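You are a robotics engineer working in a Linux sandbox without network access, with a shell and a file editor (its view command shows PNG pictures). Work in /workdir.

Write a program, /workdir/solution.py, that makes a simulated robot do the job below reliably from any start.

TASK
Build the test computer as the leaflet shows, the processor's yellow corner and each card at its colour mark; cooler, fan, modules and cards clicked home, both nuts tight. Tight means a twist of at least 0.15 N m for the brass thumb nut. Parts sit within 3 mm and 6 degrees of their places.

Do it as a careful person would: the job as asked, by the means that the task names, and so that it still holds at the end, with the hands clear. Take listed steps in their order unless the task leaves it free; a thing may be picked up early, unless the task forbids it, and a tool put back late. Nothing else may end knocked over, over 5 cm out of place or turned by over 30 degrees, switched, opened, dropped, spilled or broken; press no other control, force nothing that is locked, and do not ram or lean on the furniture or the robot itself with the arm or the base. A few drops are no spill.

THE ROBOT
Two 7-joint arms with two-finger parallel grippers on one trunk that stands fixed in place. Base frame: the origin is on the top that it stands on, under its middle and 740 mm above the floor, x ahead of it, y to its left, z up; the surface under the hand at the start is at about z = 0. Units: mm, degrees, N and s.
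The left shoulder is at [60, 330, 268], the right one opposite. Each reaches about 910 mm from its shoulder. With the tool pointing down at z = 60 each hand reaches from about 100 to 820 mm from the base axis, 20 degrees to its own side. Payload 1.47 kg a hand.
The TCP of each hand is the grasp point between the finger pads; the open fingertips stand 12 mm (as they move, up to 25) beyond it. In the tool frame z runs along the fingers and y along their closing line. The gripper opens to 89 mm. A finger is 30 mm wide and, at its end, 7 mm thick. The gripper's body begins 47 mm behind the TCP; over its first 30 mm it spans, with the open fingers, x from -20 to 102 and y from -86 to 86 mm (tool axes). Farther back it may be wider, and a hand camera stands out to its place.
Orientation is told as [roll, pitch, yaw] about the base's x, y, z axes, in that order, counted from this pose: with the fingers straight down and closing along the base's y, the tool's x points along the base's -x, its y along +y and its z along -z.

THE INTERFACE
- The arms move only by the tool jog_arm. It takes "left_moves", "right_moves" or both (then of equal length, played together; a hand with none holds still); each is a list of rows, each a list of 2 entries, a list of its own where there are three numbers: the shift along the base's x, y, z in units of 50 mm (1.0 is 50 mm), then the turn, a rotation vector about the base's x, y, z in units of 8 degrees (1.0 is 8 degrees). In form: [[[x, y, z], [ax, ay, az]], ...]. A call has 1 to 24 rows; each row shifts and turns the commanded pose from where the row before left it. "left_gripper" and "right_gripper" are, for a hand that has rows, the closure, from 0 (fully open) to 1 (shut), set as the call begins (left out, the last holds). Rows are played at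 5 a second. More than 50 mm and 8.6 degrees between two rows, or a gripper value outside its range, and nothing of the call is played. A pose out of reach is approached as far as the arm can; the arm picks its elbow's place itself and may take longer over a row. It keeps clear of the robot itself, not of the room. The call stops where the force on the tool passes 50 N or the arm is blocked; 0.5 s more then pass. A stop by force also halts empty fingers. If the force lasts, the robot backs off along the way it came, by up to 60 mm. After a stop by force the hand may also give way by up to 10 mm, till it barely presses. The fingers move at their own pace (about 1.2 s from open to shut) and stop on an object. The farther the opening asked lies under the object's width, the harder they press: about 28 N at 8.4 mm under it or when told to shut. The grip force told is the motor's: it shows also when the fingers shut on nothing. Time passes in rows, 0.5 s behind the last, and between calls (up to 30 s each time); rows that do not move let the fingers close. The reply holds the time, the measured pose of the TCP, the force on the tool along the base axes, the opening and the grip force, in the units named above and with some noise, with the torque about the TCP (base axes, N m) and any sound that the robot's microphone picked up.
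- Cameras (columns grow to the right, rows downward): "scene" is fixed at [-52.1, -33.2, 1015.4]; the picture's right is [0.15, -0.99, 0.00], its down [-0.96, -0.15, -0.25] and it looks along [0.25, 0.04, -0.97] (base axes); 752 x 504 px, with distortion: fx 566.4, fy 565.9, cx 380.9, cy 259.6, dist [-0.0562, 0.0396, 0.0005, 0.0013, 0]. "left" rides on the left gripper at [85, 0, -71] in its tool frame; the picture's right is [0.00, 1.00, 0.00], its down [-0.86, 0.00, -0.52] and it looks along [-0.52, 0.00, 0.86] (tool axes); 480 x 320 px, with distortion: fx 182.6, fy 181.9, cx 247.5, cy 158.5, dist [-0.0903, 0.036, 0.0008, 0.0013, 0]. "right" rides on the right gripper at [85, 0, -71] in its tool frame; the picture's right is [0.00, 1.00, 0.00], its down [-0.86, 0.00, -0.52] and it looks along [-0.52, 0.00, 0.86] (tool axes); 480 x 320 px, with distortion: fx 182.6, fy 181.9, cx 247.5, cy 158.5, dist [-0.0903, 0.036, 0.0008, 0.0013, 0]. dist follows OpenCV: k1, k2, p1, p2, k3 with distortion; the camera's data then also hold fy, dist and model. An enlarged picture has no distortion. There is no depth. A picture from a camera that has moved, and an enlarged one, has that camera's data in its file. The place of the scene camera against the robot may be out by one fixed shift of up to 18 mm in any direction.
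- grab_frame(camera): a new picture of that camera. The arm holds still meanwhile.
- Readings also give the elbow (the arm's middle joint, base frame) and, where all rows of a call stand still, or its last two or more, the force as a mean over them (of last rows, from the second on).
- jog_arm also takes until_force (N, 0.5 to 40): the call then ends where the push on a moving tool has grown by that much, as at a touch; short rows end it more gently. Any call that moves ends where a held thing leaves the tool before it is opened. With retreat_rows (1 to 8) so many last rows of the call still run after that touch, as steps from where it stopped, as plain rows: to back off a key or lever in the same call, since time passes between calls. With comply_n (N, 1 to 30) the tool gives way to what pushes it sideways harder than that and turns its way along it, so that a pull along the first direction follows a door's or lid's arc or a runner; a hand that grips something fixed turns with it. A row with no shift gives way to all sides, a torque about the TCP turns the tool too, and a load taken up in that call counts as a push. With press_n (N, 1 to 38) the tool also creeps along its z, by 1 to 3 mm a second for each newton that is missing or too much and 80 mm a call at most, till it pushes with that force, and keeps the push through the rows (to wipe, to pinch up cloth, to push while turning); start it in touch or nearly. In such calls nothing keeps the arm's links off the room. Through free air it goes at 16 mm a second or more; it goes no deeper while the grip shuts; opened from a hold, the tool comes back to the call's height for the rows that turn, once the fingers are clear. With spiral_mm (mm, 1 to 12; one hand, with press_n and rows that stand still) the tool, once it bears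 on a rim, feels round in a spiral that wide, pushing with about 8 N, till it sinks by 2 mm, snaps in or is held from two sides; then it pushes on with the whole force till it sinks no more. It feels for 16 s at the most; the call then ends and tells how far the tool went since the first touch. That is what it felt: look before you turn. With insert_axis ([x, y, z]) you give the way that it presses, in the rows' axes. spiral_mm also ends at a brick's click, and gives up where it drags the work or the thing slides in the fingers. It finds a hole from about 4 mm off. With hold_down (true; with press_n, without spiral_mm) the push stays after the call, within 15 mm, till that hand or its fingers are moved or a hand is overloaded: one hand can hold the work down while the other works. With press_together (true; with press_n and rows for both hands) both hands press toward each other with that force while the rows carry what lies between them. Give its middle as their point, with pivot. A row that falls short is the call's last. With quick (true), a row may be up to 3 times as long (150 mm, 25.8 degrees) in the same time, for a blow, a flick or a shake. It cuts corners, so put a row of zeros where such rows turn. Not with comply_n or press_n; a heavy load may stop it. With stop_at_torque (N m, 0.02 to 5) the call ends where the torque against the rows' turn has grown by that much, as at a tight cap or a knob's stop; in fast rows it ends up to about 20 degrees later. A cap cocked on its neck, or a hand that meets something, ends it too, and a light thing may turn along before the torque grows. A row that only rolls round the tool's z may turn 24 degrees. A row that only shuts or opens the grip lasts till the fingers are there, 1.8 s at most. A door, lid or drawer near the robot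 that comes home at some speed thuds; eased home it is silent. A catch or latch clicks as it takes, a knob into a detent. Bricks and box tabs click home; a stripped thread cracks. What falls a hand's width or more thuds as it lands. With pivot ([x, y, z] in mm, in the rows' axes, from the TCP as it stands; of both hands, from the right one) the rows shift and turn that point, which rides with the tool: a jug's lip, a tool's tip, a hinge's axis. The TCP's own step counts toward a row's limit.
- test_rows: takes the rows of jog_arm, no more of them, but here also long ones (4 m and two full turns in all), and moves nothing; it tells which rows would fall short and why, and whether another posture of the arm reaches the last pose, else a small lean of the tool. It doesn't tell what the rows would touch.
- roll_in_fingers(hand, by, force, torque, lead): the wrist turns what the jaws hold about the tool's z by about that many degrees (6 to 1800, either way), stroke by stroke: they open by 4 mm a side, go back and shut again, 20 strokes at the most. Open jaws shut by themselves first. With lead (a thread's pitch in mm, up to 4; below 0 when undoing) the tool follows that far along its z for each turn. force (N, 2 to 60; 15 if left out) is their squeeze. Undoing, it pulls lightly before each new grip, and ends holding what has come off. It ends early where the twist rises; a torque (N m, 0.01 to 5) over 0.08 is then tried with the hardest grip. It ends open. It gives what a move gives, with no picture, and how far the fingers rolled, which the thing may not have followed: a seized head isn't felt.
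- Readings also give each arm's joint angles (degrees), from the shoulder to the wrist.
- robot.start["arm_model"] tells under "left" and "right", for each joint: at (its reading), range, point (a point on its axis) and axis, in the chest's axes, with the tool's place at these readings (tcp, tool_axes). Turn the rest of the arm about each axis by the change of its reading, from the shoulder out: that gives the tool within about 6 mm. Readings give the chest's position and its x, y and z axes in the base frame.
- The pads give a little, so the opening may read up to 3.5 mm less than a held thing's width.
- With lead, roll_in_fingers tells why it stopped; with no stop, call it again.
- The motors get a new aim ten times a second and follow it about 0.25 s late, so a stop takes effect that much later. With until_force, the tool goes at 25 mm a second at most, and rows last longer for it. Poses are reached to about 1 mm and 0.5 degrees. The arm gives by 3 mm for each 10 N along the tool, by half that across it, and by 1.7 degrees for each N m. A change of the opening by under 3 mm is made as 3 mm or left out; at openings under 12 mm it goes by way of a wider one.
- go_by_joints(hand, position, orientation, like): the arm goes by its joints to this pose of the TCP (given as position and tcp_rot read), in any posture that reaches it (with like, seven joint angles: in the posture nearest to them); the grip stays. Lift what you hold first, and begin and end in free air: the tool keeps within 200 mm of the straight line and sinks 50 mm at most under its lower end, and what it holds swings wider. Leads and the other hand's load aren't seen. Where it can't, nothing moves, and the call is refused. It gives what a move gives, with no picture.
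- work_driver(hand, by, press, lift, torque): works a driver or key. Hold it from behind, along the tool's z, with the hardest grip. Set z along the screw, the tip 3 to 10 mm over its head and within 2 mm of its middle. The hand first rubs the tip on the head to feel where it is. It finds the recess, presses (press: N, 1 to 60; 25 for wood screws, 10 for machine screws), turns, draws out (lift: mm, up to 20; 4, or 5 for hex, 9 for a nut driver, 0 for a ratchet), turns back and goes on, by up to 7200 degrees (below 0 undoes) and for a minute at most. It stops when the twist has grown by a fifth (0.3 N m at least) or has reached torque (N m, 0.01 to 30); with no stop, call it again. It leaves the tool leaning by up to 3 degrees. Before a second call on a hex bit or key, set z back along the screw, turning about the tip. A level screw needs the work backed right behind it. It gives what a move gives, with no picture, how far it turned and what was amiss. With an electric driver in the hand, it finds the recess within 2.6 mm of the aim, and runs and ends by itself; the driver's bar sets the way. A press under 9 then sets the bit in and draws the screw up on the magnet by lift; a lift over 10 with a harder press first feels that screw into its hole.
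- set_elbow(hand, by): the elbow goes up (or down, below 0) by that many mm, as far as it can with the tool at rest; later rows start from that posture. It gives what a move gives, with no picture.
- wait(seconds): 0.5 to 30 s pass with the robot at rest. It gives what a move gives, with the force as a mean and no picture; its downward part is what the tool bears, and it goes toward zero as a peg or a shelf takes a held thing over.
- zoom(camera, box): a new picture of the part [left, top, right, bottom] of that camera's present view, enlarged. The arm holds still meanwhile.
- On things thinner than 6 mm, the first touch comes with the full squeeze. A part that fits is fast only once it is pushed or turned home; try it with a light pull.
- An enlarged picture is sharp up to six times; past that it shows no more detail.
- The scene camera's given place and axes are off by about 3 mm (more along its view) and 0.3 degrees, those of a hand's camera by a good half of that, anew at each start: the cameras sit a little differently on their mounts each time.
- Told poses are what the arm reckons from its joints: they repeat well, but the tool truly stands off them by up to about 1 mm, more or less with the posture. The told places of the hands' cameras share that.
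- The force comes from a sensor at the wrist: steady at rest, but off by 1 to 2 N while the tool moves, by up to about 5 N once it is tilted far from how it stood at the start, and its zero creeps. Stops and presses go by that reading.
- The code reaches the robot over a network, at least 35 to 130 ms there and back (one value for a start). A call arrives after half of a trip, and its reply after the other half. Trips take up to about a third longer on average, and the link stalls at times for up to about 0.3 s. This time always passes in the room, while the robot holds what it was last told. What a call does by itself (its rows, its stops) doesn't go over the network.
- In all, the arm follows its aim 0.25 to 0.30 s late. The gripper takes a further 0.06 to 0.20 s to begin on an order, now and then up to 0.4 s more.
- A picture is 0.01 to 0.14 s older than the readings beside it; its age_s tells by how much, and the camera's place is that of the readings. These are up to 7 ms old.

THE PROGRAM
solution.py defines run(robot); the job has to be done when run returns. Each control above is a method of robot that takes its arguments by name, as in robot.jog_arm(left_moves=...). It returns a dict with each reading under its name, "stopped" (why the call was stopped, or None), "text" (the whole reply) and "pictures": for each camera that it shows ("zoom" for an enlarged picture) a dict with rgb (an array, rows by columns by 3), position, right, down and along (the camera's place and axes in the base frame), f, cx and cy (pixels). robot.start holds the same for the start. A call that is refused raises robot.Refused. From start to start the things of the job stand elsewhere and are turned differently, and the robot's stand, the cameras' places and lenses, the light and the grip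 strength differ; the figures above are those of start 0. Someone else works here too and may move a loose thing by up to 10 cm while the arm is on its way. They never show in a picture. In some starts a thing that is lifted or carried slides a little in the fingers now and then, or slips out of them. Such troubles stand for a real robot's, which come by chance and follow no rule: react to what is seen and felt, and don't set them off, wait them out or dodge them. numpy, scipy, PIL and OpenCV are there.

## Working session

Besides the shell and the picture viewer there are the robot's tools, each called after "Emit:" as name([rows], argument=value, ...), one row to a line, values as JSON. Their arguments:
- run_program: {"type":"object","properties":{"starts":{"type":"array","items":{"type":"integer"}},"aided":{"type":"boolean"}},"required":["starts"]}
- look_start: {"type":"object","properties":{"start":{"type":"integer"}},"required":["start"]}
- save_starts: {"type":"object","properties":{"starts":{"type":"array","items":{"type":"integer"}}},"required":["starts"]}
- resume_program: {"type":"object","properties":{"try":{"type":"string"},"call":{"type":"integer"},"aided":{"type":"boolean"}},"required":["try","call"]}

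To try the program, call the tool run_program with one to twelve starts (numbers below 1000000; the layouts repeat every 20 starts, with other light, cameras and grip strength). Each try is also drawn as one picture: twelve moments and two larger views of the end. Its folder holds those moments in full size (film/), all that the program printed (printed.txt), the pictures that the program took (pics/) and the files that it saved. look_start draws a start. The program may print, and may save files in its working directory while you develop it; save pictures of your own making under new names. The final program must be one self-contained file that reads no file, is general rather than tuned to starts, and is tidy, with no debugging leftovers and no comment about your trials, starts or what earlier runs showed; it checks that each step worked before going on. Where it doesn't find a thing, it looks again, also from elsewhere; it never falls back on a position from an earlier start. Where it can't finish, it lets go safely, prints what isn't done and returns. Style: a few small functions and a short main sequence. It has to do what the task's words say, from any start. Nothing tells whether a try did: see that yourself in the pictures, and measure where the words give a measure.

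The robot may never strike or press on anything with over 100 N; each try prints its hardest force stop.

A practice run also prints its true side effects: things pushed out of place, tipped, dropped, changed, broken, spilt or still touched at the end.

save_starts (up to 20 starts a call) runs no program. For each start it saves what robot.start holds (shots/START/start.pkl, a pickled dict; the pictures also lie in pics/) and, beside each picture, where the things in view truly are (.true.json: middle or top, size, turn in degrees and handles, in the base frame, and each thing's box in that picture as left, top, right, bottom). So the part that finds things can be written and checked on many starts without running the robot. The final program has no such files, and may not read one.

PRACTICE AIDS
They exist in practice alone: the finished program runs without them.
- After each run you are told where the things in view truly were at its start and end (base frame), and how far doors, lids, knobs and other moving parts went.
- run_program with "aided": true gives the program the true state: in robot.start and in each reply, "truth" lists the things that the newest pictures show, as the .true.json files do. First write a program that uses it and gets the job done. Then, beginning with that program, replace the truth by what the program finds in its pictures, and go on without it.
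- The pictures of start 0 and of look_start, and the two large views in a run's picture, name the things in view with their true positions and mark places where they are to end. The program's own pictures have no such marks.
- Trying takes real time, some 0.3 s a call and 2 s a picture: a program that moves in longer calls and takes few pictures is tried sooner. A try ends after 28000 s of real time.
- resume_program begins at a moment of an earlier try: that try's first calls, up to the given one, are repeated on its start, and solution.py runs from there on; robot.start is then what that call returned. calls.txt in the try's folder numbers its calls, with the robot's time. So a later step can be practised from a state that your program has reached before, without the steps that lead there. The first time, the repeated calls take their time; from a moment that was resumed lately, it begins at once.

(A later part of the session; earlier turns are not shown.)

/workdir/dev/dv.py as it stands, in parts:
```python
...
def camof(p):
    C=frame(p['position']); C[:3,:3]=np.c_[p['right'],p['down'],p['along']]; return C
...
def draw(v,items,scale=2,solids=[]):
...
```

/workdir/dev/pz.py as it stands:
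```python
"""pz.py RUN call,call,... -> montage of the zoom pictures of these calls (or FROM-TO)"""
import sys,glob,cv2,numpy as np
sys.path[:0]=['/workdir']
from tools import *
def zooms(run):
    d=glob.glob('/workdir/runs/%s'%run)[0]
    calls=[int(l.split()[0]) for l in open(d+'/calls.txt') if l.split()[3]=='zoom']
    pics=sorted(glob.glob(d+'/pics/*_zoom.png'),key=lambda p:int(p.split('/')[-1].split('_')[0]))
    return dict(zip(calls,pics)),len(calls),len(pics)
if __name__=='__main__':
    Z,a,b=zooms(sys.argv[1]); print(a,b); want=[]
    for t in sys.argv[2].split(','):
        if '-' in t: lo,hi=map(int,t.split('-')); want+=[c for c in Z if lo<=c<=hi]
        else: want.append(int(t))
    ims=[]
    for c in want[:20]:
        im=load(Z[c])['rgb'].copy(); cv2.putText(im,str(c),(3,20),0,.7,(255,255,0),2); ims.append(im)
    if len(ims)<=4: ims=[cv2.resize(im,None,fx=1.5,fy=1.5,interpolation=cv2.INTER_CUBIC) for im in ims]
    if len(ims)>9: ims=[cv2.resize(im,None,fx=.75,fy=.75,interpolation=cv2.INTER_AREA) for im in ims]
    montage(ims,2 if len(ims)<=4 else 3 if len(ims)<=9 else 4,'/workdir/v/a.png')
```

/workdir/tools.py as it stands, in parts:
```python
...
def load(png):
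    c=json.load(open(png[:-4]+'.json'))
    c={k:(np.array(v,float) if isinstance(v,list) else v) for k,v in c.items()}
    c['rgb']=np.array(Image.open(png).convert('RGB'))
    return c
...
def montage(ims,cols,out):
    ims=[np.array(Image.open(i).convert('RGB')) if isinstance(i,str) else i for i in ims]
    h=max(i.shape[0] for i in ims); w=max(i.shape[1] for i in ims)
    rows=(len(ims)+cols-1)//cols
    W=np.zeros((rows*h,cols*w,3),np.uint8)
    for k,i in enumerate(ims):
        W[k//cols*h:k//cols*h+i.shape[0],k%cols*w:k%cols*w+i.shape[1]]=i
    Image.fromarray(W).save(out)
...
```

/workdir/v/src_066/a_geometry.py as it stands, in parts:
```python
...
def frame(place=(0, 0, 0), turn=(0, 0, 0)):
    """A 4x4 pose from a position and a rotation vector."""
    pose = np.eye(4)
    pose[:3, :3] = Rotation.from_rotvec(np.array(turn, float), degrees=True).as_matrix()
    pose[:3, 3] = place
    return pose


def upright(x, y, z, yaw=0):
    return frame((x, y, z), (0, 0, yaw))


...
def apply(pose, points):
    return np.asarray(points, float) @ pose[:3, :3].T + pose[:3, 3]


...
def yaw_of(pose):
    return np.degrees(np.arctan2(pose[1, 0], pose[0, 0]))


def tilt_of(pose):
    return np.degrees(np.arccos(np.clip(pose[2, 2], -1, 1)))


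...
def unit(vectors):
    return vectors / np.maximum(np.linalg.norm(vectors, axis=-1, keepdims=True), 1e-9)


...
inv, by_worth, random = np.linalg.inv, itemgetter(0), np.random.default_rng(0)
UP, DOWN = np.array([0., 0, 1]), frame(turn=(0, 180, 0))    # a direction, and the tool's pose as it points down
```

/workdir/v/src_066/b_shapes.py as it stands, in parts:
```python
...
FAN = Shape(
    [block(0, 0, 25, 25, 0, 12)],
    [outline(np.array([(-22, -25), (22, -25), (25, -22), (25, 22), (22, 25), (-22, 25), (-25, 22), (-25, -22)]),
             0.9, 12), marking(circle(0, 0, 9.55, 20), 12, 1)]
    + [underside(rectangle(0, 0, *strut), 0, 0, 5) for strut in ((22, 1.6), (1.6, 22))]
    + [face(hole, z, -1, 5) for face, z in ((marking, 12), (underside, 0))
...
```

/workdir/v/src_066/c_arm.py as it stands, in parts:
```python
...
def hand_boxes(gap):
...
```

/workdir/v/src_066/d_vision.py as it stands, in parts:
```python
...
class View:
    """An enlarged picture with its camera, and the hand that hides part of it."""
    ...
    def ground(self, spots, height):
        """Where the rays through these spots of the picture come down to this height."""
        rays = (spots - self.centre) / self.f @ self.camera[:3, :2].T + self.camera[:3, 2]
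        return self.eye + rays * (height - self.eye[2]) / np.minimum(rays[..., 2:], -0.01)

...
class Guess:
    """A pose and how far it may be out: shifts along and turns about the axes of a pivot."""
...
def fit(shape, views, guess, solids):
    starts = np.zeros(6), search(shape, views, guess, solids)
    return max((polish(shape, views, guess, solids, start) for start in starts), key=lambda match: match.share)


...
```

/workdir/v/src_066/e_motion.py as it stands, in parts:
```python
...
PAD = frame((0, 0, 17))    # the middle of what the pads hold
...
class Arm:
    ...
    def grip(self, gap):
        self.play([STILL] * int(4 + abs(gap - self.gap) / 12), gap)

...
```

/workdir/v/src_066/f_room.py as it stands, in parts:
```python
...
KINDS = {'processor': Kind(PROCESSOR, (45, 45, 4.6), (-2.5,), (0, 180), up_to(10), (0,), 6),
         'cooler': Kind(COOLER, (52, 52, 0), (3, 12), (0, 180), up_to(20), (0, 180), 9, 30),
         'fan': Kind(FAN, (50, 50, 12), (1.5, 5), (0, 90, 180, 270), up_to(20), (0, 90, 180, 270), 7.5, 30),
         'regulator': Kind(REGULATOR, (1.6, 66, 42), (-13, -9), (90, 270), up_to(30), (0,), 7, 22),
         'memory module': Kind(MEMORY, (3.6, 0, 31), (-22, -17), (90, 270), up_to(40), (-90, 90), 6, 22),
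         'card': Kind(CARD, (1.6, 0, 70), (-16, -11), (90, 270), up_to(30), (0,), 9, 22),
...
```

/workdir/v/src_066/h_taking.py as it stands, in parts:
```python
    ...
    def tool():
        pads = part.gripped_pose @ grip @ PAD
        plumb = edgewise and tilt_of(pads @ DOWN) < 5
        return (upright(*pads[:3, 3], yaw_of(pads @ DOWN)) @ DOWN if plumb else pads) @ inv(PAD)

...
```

View /workdir/v/a.png

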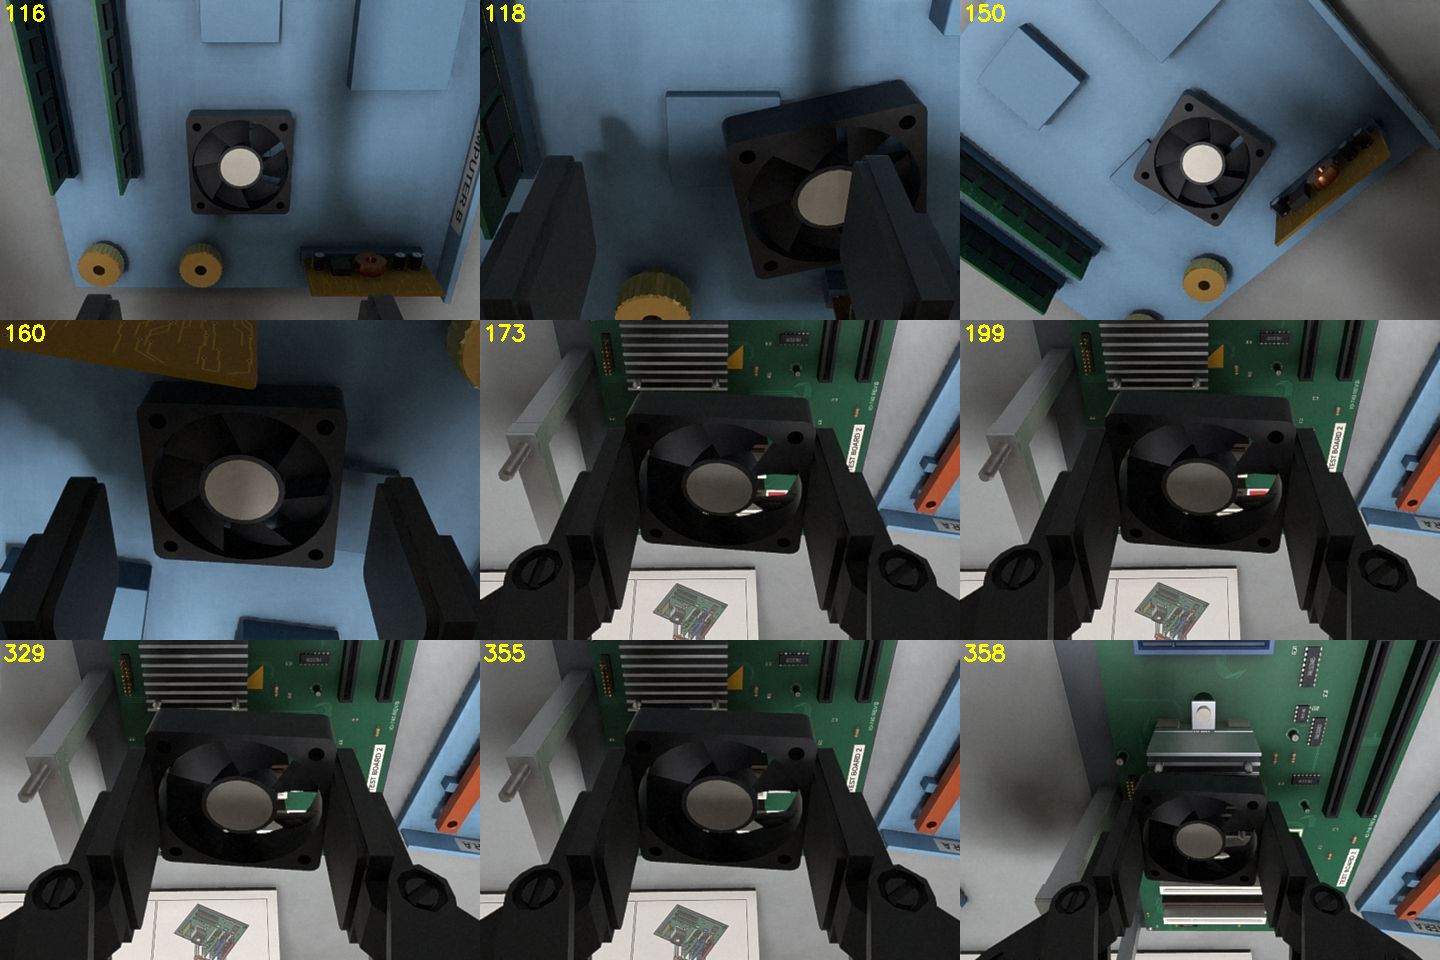

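```bash
cd /workdir && export PYTHONPATH=$PYTHONPATH:dev && for f in runs/05[89]*/printed.txt runs/06[0-5]*/printed.txt; do awk -v F=$(basename $(dirname $f)) '/\* seat/{s=1} /\* touch/{s=0} s && /fit#.* FAN/{printf "%s ", $3; n++} END{if(n) print "  " F}' $f; done; cat dev/dv.py; cat runs/066_start302/pics/$(ls runs/066_start302/pics | grep zoom.json | sed -n 100p)
```

```text
0.74 0.75 0.75 0.73 0.73 0.73   058_start209
0.73 0.78 0.78 0.79   058_start212
0.68 0.67 0.67 0.85   058_start213
0.73 0.80 0.87   058_start214
0.75 0.77 0.75 0.79   058_start215
0.71 0.76 0.76 0.75 0.74 0.74   058_start216
0.78 0.76   058_start217
0.79 0.76   058_start218
0.80 0.83   058_start219
0.68 0.85 0.76   058_start220
0.71 0.71 0.71 0.72 0.72 0.72   058_start221
0.82 0.77   058_start222
0.66 0.66   059_start226
0.81   059_start229
0.83 0.82 0.82 0.83   059_start240
0.44 0.42   059_start243
0.45 0.43 0.46 0.45   059_start245
0.38 0.68 0.09   059_start247
0.81 0.81 0.81 0.81 0.80 0.79   059_start251
0.69   059_start253
0.92 0.94   062_start260
0.89 0.87   062_start263
0.95   062_start265
0.94   062_start266
0.64 0.59 0.52 0.51 0.67 0.64 0.45 0.52 0.53 0.51 0.51 0.51 0.48 0.50 0.49 0.53 0.53 0.55 0.43 0.52 0.52 0.55 0.57 0.57 0.40 0.40 0.44 0.54 0.54 0.54   062_start267
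0.89   062_start268
0.87 0.82 0.62 0.65 0.65 0.76 0.74 0.73   062_start271
0.90 0.89   062_start273
0.36 0.27   063_start267
0.89   063_start268
0.66 0.68 0.66 0.73 0.70 0.70   065_start267
import sys,glob,pickle,time,json
sys.path[:0]=['/workdir']
exec(''.join(open(p).read() for p in sorted(glob.glob('/workdir/src/[a-z]_*.py'))))
from tools import montage
np.set_printoptions(precision=2,suppress=True,linewidth=170)
def camof(p):
    C=frame(p['position']); C[:3,:3]=np.c_[p['right'],p['down'],p['along']]; return C
def delta(A,B):
    D=inv(A)@B; return np.r_[D[:3,3],turn_between(np.eye(4),D)]
def draw(v,items,scale=2,solids=[]):
    im=cv2.resize(v.rgb.astype(np.uint8),None,fx=scale,fy=scale,interpolation=cv2.INTER_CUBIC)
    for shape,pose in items:
        P,n,s=v.edges(shape,pose,solids)
        if not len(P): continue
        u=v.project(apply(pose,P)); m,f=v.nearest_edges(u,n,s,1.5)
        for a,mm,ff in zip(u,m,f):
            cv2.circle(im,tuple(np.round((a+.5)*scale-.5).astype(int).tolist()),1,(0,255,0) if ff and abs(mm)<.5 else (255,255,0) if ff and abs(mm)<1 else (255,0,255),-1)
    return im
def shape_of(n): return globals()[n]
def guess_of(f): return Guess(f['prior'],f['pivot'],f['doubt'])
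def viewof(d): return View(d,d['camera'],d['hand'],d.get('grey',np.median(d['rgb'],(0,1))))
def fits(run): return pickle.load(open(glob.glob('/workdir/runs/%s/fits.pkl'%run)[0],'rb'))
class _R:
    class Refused(Exception): pass
def room_at(run,key):
    CP=pickle.load(open('/workdir/runs/%s/cp.pkl'%run,'rb'))[key]
    r=_R(); r.start=CP['start']; room=Room(r); nodes=room.things+room.arms
    for o,d in zip(nodes,CP['nodes']): vars(o).update(d)
    for t,b in zip(room.things,CP['bases']): t.base=None if b is None else nodes[b]
    vars(room).update(CP['room']); return room
def data(run): return pickle.load(open('/workdir/runs/%s/data.pkl'%run,'rb'))
NAMES={'processor':'processor','cooler':'processor cooler','fan':'cooler fan','regulator':'regulator module','memory module':'memory module','card':'card','clamp bar':'clamp bar','nut':'brass thumb nut','chassis':'test computer chassis','chip holder':'chip holder','card holder':'card holder'}
EXTRA={5:[dict(name='brass thumb nut',centre=[166,-312,11],yaw=140,tilt=90)]}
def truth_of(layout):
    T={}
    for f in glob.glob('/workdir/shots/%d/pics/*.true.json'%layout):
        d=json.load(open(f)); d=d if isinstance(d,list) else d.get('things',d)
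        for t in d: T[(t['name'],tuple(t['centre']))]=t
    return list(T.values())
{"position": [430.4, -349.9, 570.6], "right": [-0.0001, -1.0, 0.0008], "down": [-0.855, 0.0005, 0.5187], "along": [-0.5187, -0.0007, -0.855], "f": 289.9, "cx": 337.8, "cy": 261.5, "age_s": 0.089}
```

```bash
cd /workdir && export PYTHONPATH=$PYTHONPATH:dev && cat > dev/h1.py <<'EOF'
from dv import *
from pz import zooms
from tools import load
Z,_,_=zooms('066_start302')
mount=frame((85,0,-71)); mount[:3,:3]=np.c_[[0,1,0],unit(np.array([-.855,0,-.5187])),unit(np.array([-.5187,0,.855]))]
ims=[]
for c in 173,355,358:
    p=load(Z[c]); cam=camof(p); tool=cam@inv(mount); v=View(p,cam,[(tool,hand_boxes(50))])
    print(c,'tool tilt',tilt_of(tool@DOWN))
    best=None
    for pitch in (-20,-10,0,10,20):
        g=KINDS['fan'].grip(1.5,0,pitch)
        m=fit(FAN,[v],Guess(tool@inv(g),tool@PAD,(4,2,5,4,7,4)),[])
        if best is None or m.share>best.share: best=m
    L=inv(tool)@best.pose; print(best.share,'mid',apply(L,FAN.middle),'axes',Rotation.from_matrix((DOWN@L)[:3,:3]).as_euler('xyz',degrees=True))
    ims.append(draw(v,[(FAN,best.pose)],2))
for c in 158,160:
    p=load(Z[c]); cam=camof(p); tool=cam@inv(mount); v=View(p,cam,[(tool,hand_boxes(60))])
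    mid=v.ground(np.array([240.,160]),26); best=None
    for k in range(6):
        P=upright(*mid[:2],14,yaw_of(tool)); m=fit(FAN,[v],Guess(P,P,(6,6,4,5,5,6)),[])
        if best is None or m.share>best.share: best=m
    L=inv(tool)@best.pose; print(c,best.share,'tilt',tilt_of(best.pose),'z',apply(best.pose,FAN.middle),'tool tilt',tilt_of(tool@DOWN),'axes',Rotation.from_matrix((DOWN@L)[:3,:3]).as_euler('xyz',degrees=True))
    if c==160: ims.append(draw(v,[(FAN,best.pose)],2))
montage(ims,2,'v/a.png')
EOF
python3 dev/h1.py
```

```text
173 tool tilt 0.22461152238534984
0.7560975609756098 mid [ 0.56 -0.38 20.66] axes [ 4.8  -1.68 -0.16]
355 tool tilt 0.6825295475152625
0.774390243902439 mid [ 1.83 -0.37 20.52] axes [ 4.12 -1.09 -0.24]
358 tool tilt 0.5172070553447714
0.803680981595092 mid [ 1.65 -0.44 20.65] axes [ 4.1  -0.75 -0.17]
158 0.9222222222222223 tilt 5.0792795630233165 z [ 351.48 -303.6    16.02] tool tilt 0.0 axes [  -5.15    0.99 -179.84]
160 0.8305084745762712 tilt 5.608637837089037 z [ 352.13 -303.46   15.61] tool tilt 0.6192859593047161 axes [  -5.39    1.58 -179.32]
```

View /workdir/v/a.png

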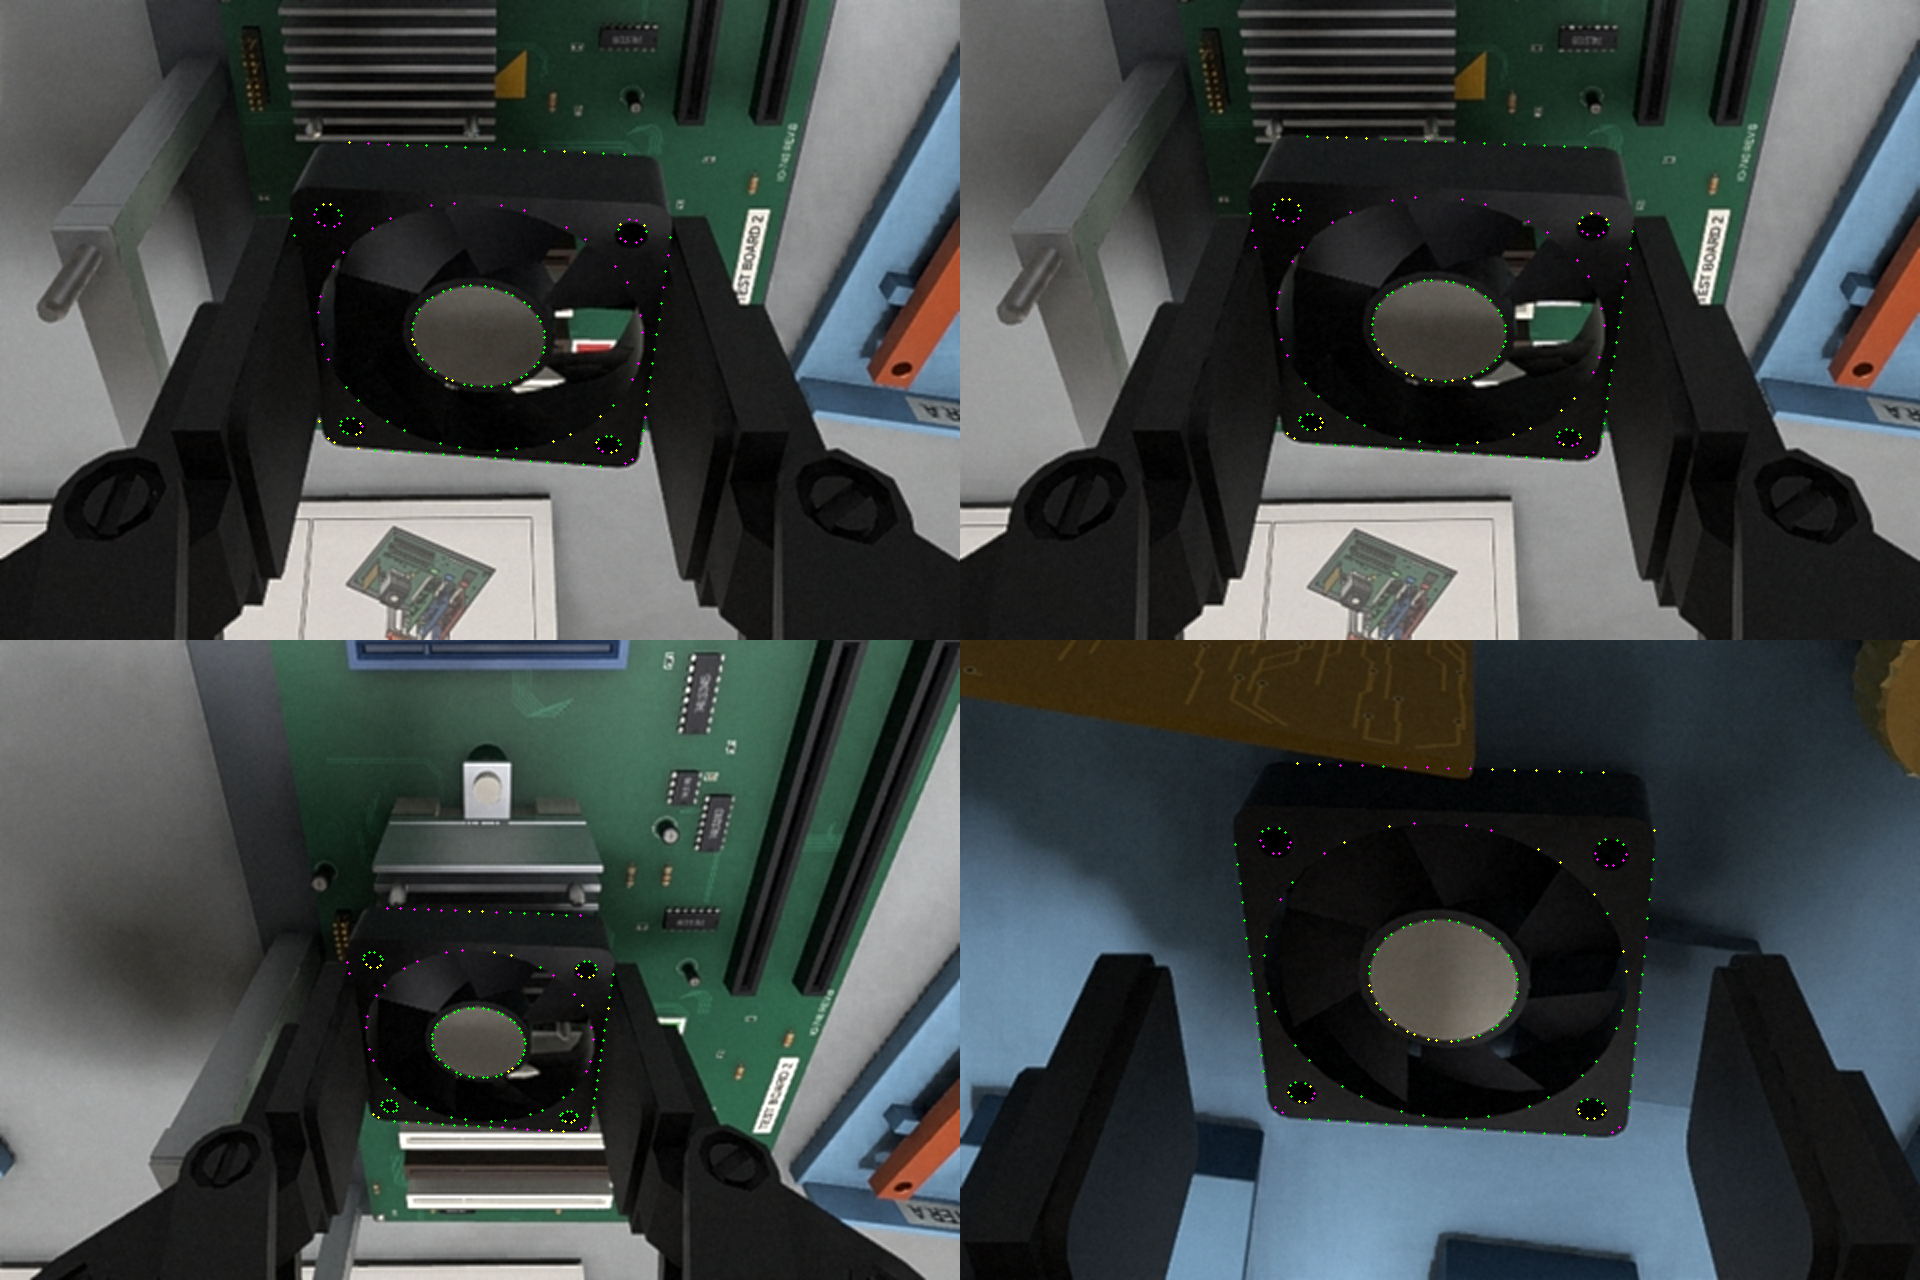

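```bash
cd /workdir && export PYTHONPATH=$PYTHONPATH:dev && head -3 runs/066_start301/calls.txt; grep -v "zoom$\|jog_arm$\|go_by_joints$\|wait$" runs/066_start301/calls.txt runs/066_start306/calls.txt| head; awk '{printf "%s%s ", $1, substr($4,1,1)}' runs/066_start301/calls.txt | cut -c2900-4900; echo; awk '$4=="wait"{printf "%s:%s ", $1,$2}' runs/066_start301/calls.txt
```

```text
1 0.1 s zoom
2 0.1 s zoom
3 1.2 s zoom
2g 603j 604z 605j 606z 607z 608z 609j 610j 611z 612j 613j 614j 615j 616j 617j 618j 619j 620j 621j 622j 623j 624j 625j 626j 627j 628j 629j 630j 631j 632j 633j 634j 635j 636j 637j 638j 639j 640j 641j 642j 643j 644j 645j 646j 647j 648j 649j 650j 651j 652j 653j 654j 655j 656j 657j 658j 659j 660j 661j 662j 663j 664j 665j 666j 667j 668j 669j 670j 671j 672j 673j 674j 675j 676j 677j 678j 679j 680j 681j 682j 683j 684j 685j 686j 687j 688j 689j 690j 691j 692j 693j 694j 695j 696j 697j 698j 699j 700j 701j 702j 703j 704j 705j 706z 707z 708j 709j 710j 711j 712j 713w 714w 715g 716g 717g 718g 719z 720z 721z 722z 723z 724z 725g 726g 727j 728z 729j 730z 731w 732w 733g 734g 735g 736z 737z 738z 739z 740z 741z 742g 743g 744j 745z 746j 747z 748w 749w 750g 751g 752g 753z 754z 755z 756z 757z 758z 759g 760g 761j 762z 763j 764z 765w 766w 767g 768g 769g 770z 771z 772z 773z 774z 775z 776g 777g 778j 779z 780j 781z 782w 783w 784g 785g 786g 787z 788z 789z 790z 791z 792z 793g 794g 795j 796z 797j 798z 799g 800j 801z 802j 803z 804j 805j 806j 807j 808j 809j 810j 811j 812j 813j 814j 815z 816z 817j 818z 819z 820g 821g 822j 823j 824z 825j 826z 827g 828g 829g 830g 831g 832z 833z 834g 835g 836j 837z 838j 839z 840j 841j 842j 843j 844j 845j 846g 847g 848g 849j 850z 851j 852z 853z 854z 855j 856j 857z 858j 859j 860j 861j 862j 863j 864j 865j 866j 867j 868j 869j 870j 871j 872j 873j 874j 875j 876j 877j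 878j 879j 880j 881j 882j 883j 884j 885j 886j 887j 888j 889j 890j 891j 892j 893j 894j 895j 896j 897j 898j 899j 900j 901j 902j 903j 904j 905j 906j 907j 908j 909j 910j 911j 912j 913j 914j 915j 916j 917j 918j 919j 920j 921j 922j 923j 924j 925j 926j 927j 928j 929j 930j 931j 932j 933j 934j 935j 936j 937j 938j 939j 940j 941j 942j 943j 944j 945j 946j 947j 948j 949j 950j 951j 952z 953z 954j 955z 956z 957w 958w 959g 960g 961g 

133:279.4 134:280.4 713:1442.0 714:1443.0 731:1460.7 732:1461.8 748:1476.7 749:1477.8 765:1493.0 766:1494.1 782:1510.3 783:1511.4 957:1892.3 958:1893.3 
```

```bash
cd /workdir && export PYTHONPATH=$PYTHONPATH:dev && for s in 308 310 303 300; do echo "$s: $(awk '{a[NR]=$1 substr($4,1,1)} $4=="wait" && NR-last>3 {for(i=NR-12;i<=NR;i++) printf "%s ", a[i]; printf " | "} $4=="wait"{last=NR}' runs/066_start$s/calls.txt)"; done; python3 dev/pz.py 066_start302 426,428,444,445,458,460,465,472,474
```

```text
308: 446g 447g 448z 449z 450g 451g 452j 453z 454j 455z 456j 457j 458w  | 450g 451g 452j 453z 454j 455z 456j 457j 458w 459j 460j 461j 462w  | 759j 760j 761j 762j 763j 764j 765j 766z 767z 768j 769z 770z 771w  | 
310: 434g 435g 436j 437z 438j 439z 440j 441j 442j 443j 444j 445j 446w  | 748g 749g 750j 751z 752j 753z 754j 755j 756j 757j 758j 759j 760w  | 786g 787j 788z 789j 790z 791j 792j 793j 794j 795j 796j 797g 798w  | 981j 982j 983j 984j 985j 986j 987j 988z 989z 990j 991z 992z 993w  | 
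303: 72j 73z 74j 75z 76j 77j 78j 79j 80j 81j 82g 83g 84w  | 511z 512j 513z 514j 515j 516j 517j 518j 519j 520j 521j 522j 523w  | 911j 912j 913j 914j 915j 916j 917j 918z 919z 920j 921z 922z 923w  | 
300: 763j 764j 765j 766j 767j 768j 769j 770z 771z 772j 773z 774z 775w  | 801j 802j 803j 804j 805j 806j 807j 808z 809z 810j 811z 812z 813w  | 
306 306Traceback (most recent call last):
  File "/workdir/dev/pz.py", line 17, in <module>
    im=load(Z[c])['rgb'].copy(); cv2.putText(im,str(c),(3,20),0,.7,(255,255,0),2); ims.append(im)
            ~^^^
KeyError: 465
```

View /workdir/v/a.png

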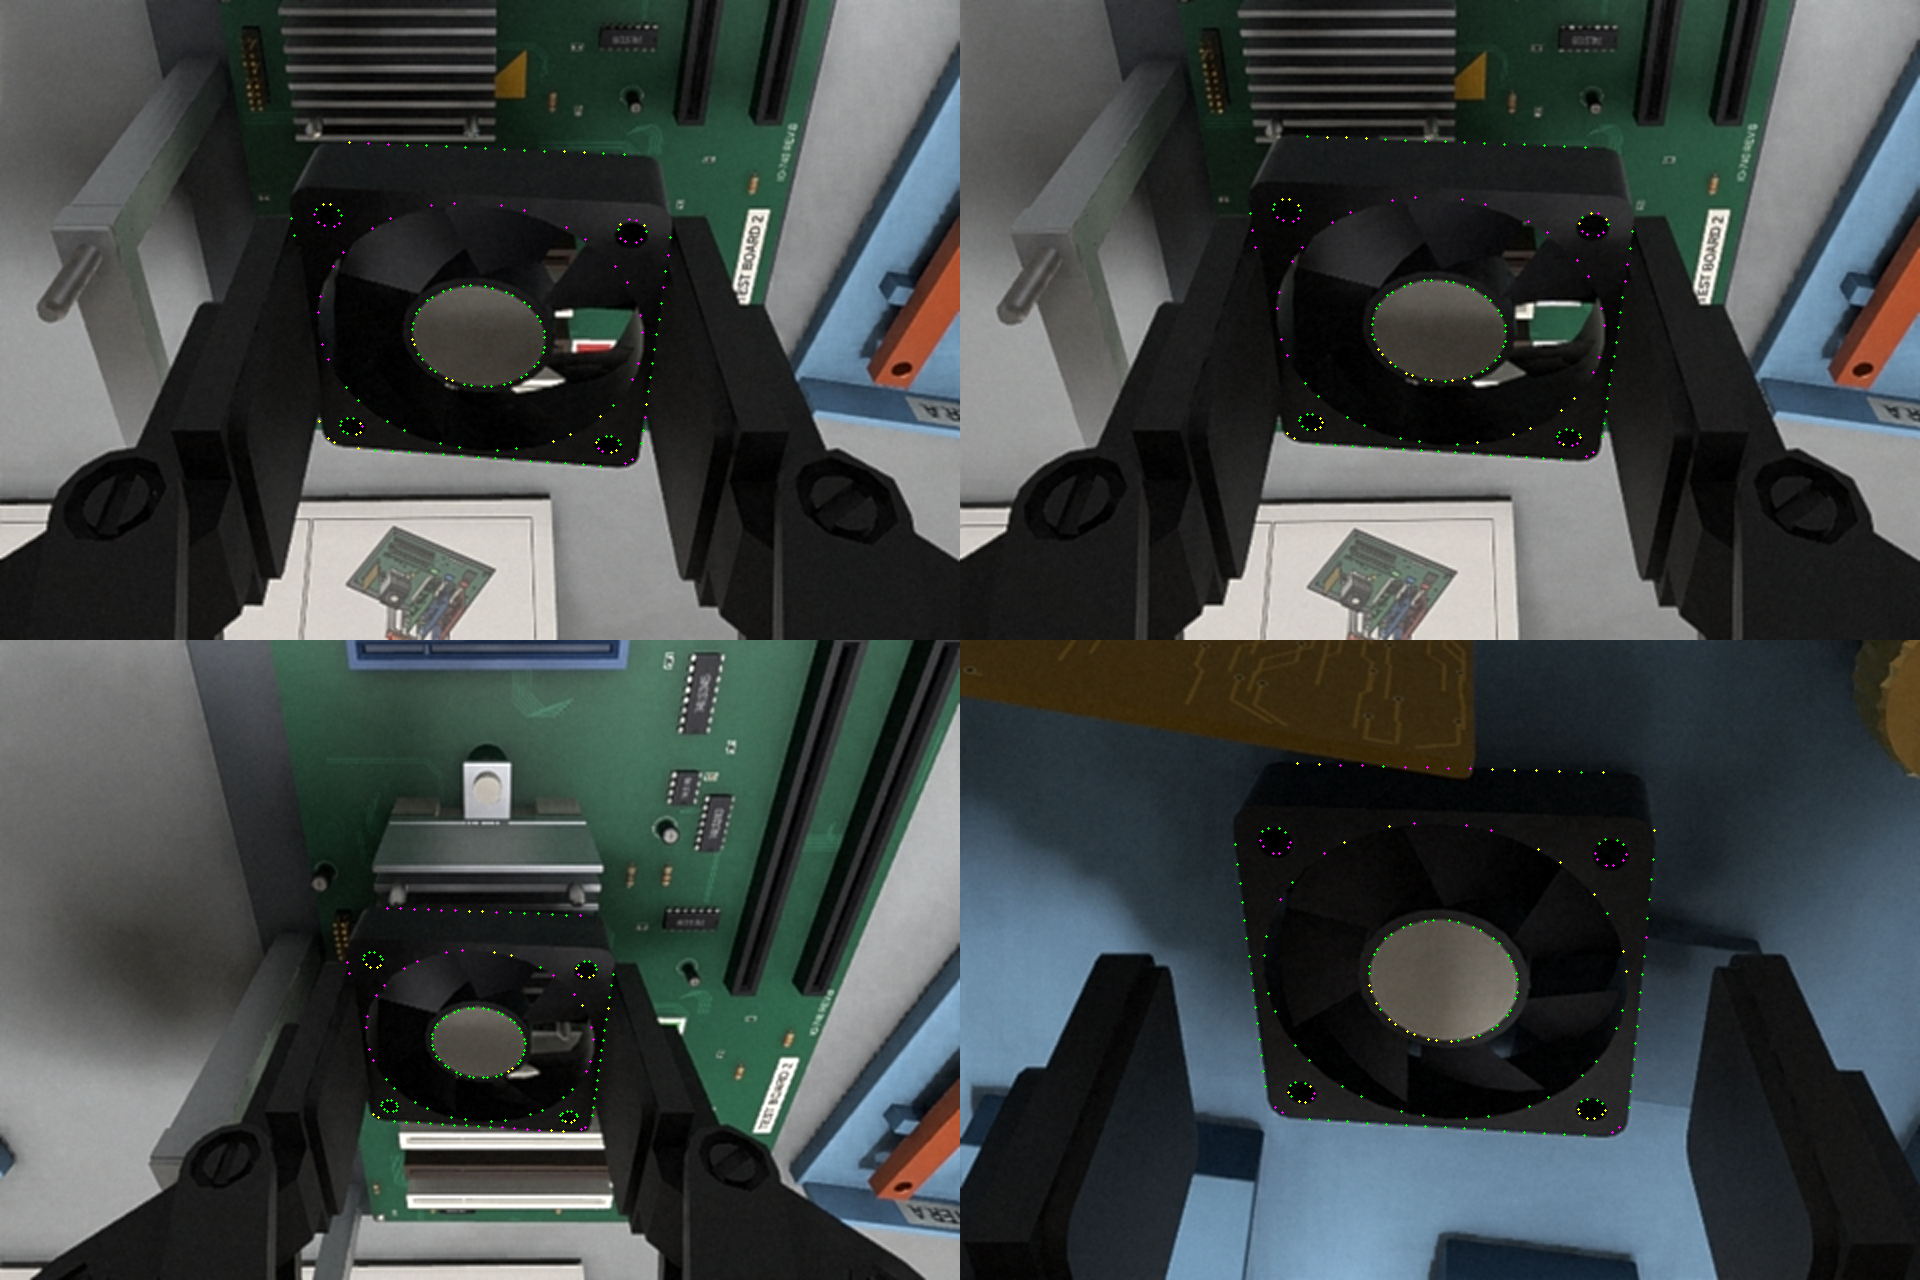

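```bash
cd /workdir && export PYTHONPATH=$PYTHONPATH:dev && cat > dev/pm.py <<'EOF'
"""pm.py RUN:call,call RUN:call ... -> small montage"""
import sys,cv2
from pz import *
ims=[]
for a in sys.argv[1:]:
    run,cs=a.split(':'); Z,_,_=zooms(run)
    for c in map(int,cs.split(',')):
        if c in Z:
            im=load(Z[c])['rgb'].copy(); cv2.putText(im,run[-3:]+':'+str(c),(3,20),0,.7,(255,255,0),2); ims.append(im)
if len(ims)>9: ims=[cv2.resize(im,None,fx=.75,fy=.75,interpolation=cv2.INTER_AREA) for im in ims]
montage(ims,3 if len(ims)<=9 else 4,'/workdir/v/a.png')
EOF
python3 dev/pm.py 066_start302:426,428,460 066_start308:453,455 066_start310:437,439 066_start300:771,774
```

```text
(no output)
```

View /workdir/v/a.png

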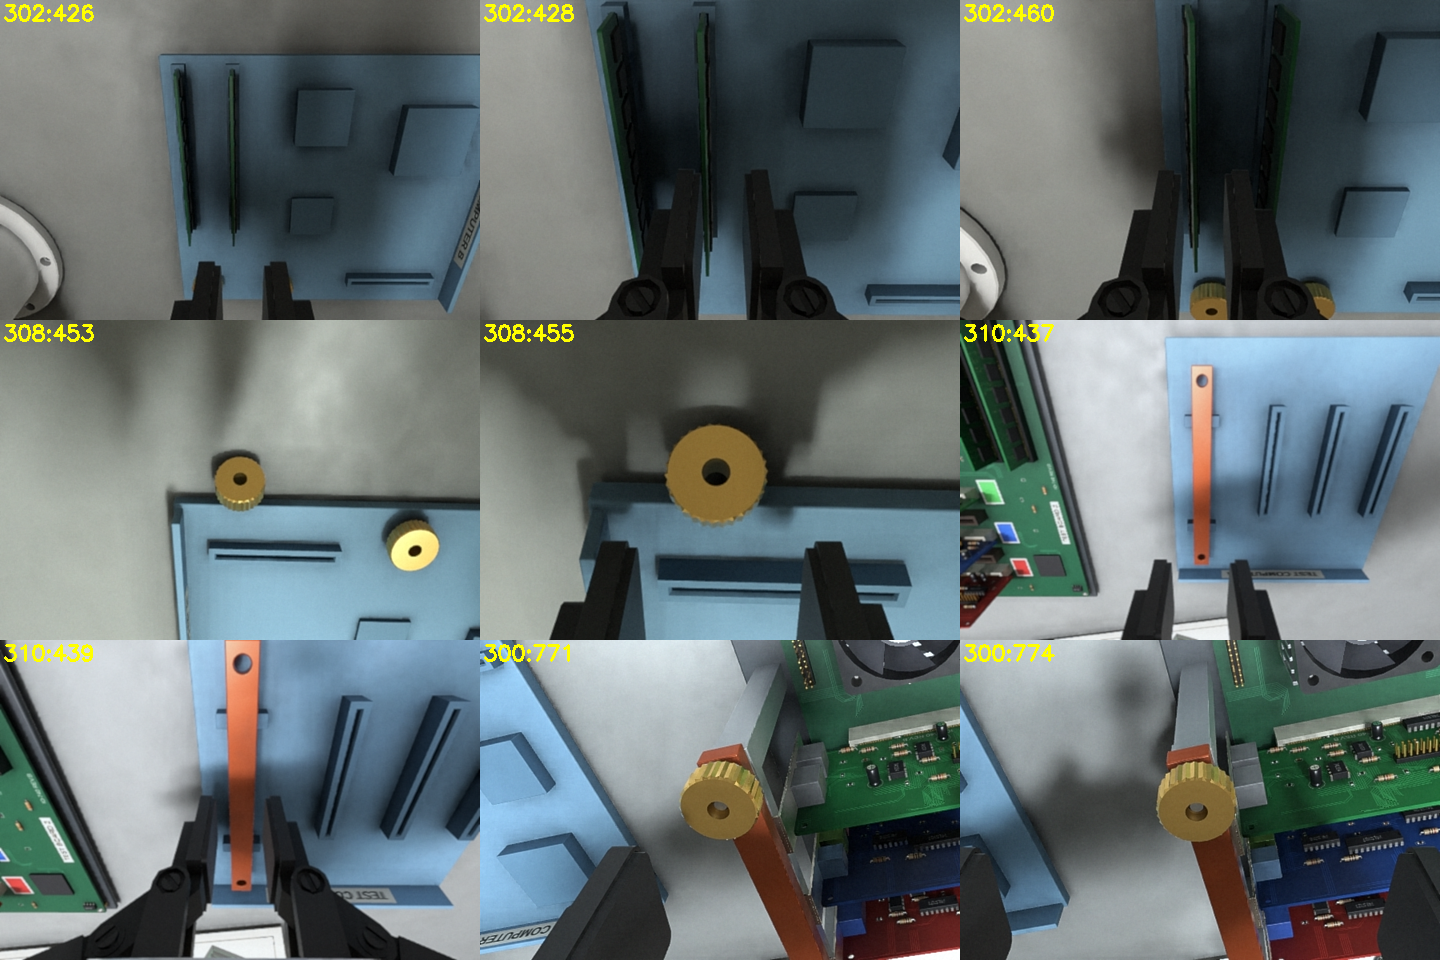

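```bash
cd /workdir; cmp solution.py v/sol_066.py && echo same; wc -l solution.py; ls runs | tail -5; grep -n "open(\|np.load\|pickle\|imwrite\|truth" solution.py | head
```

```text
same
2032 solution.py
066_start307
066_start308
066_start309
066_start310
066_start311
```

```bash
cd /workdir; wc -l src/*; cat src/a_*.py | head -120; grep -n -i "start \|trial\|earlier\|run 0\|debug\|TODO" solution.py | head -20
```

```text
   114 src/a_geometry.py
   180 src/b_shapes.py
   140 src/c_arm.py
   226 src/d_vision.py
   265 src/e_motion.py
   185 src/f_room.py
   342 src/g_finding.py
   309 src/h_taking.py
   210 src/i_fitting.py
    75 src/j_main.py
  2046 total
"""Builds the test computer in the leaflet's order. Lengths are in mm, angles in degrees."""
import itertools
from collections import namedtuple
from dataclasses import dataclass
from functools import cache
from operator import itemgetter

import cv2
import numpy as np
from scipy.linalg import eigh
from scipy.ndimage import gaussian_filter, gaussian_filter1d
from scipy.spatial.transform import Rotation


class Trouble(Exception):
    """A step did not work."""


# ---------------------------------------------------------------- geometry

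def frame(place=(0, 0, 0), turn=(0, 0, 0)):
    """A 4x4 pose from a position and a rotation vector."""
    pose = np.eye(4)
    pose[:3, :3] = Rotation.from_rotvec(np.array(turn, float), degrees=True).as_matrix()
    pose[:3, 3] = place
    return pose


def upright(x, y, z, yaw=0):
    return frame((x, y, z), (0, 0, yaw))


def raised(pose, height):
    return frame((0, 0, height)) @ pose


def backed(tool, distance):
    """The tool drawn back, as nearly upward as the plane of its pads allows."""
    return frame(distance * unit(UP - tool[2, 1] * tool[:3, 1])) @ tool


def apply(pose, points):
    return np.asarray(points, float) @ pose[:3, :3].T + pose[:3, 3]


def turn_between(start, end):
    return Rotation.from_matrix(end[:3, :3] @ start[:3, :3].T).as_rotvec(degrees=True)


def yaw_of(pose):
    return np.degrees(np.arctan2(pose[1, 0], pose[0, 0]))


def tilt_of(pose):
    return np.degrees(np.arccos(np.clip(pose[2, 2], -1, 1)))


def alike(first, second):
    return np.linalg.norm((first - second)[:3, 3]) < 12 and np.linalg.norm(turn_between(first, second)) < 25


def unit(vectors):
    return vectors / np.maximum(np.linalg.norm(vectors, axis=-1, keepdims=True), 1e-9)


def box(x, y, z):
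    """A box from its three spans, as a row of middle and half sizes."""
    spans = np.array([x, y, z], float)
    return np.r_[spans.mean(1), np.abs(spans[:, 1] - spans[:, 0]) / 2]


def skin(boxes, step):
    """Points spread over the faces of boxes."""
    points = []
    for row in boxes:
        axes = [np.linspace(-1, 1, int(np.ceil(2 * half / step)) + 1) for half in row[3:]]
        grid = np.stack(np.meshgrid(*axes), -1).reshape(-1, 3)
        points.append(row[:3] + row[3:] * grid[np.abs(grid).max(1) == 1])
    return np.concatenate(points)


def distance_to(solids, points):
    """Signed distance from each point to the nearest of solids, a list of (pose, boxes)."""
    nearest = np.full(points.shape[:-1], 1e3)
    for pose, boxes in solids:
        out = np.abs(apply(inv(pose), points)[..., None, :] - boxes[:, :3]) - boxes[:, 3:]
        distance = np.linalg.norm(np.maximum(out, 0), axis=-1) + np.minimum(out.max(-1), 0)
        nearest = np.minimum(nearest, distance.min(-1))
    return nearest


def near(solids, point, reach):
    """Those boxes of the solids that come within reach of the point."""
    kept = [(pose, boxes[(np.abs(apply(inv(pose), point) - boxes[:, :3]) - boxes[:, 3:]).max(1) < reach])
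            for pose, boxes in solids]
    return [solid for solid in kept if len(solid[1])]


def hidden_by(solids, eye, points):
    """Which points the solids hide from an eye."""
    hidden = np.zeros(len(points), bool)
    for pose, boxes in solids:
        origin = apply(inv(pose), eye) - boxes[:, :3]
        ray = (points - eye) @ pose[:3, :3]
        ray = np.where(np.abs(ray) < 1e-9, 1e-9, ray)[:, None]
        half = np.maximum(boxes[:, 3:] - 0.3, 0.05)
        ends = np.stack([(-half - origin) / ray, (half - origin) / ray])
        enter, leave = ends.min(0).max(-1), ends.max(0).min(-1)
        hidden |= ((enter < leave) & (enter < 1) & (enter > 0)).any(1)
    return hidden


inv, by_worth, random = np.linalg.inv, itemgetter(0), np.random.default_rng(0)
UP, DOWN = np.array([0., 0, 1]), frame(turn=(0, 180, 0))    # a direction, and the tool's pose as it points down
248:        edges += [edge(start + (x, 0, 0), end + (x, 0, 0), (face, NO_FACE), 1, 12)
605:    return max((polish(shape, views, guess, solids, start) for start in starts), key=lambda match: match.share)
1246:    """Where the view differs from an earlier one from about the same place."""
1698:    start = arm.pose
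1869:    start = arm.aim
1914:    start = upright(*arm.pose[:2, 3], part.pose[2, 3] + 6.5 + fingertip(part.kind.width), yaw_of(arm.pose @ DOWN)) @ DOWN
```

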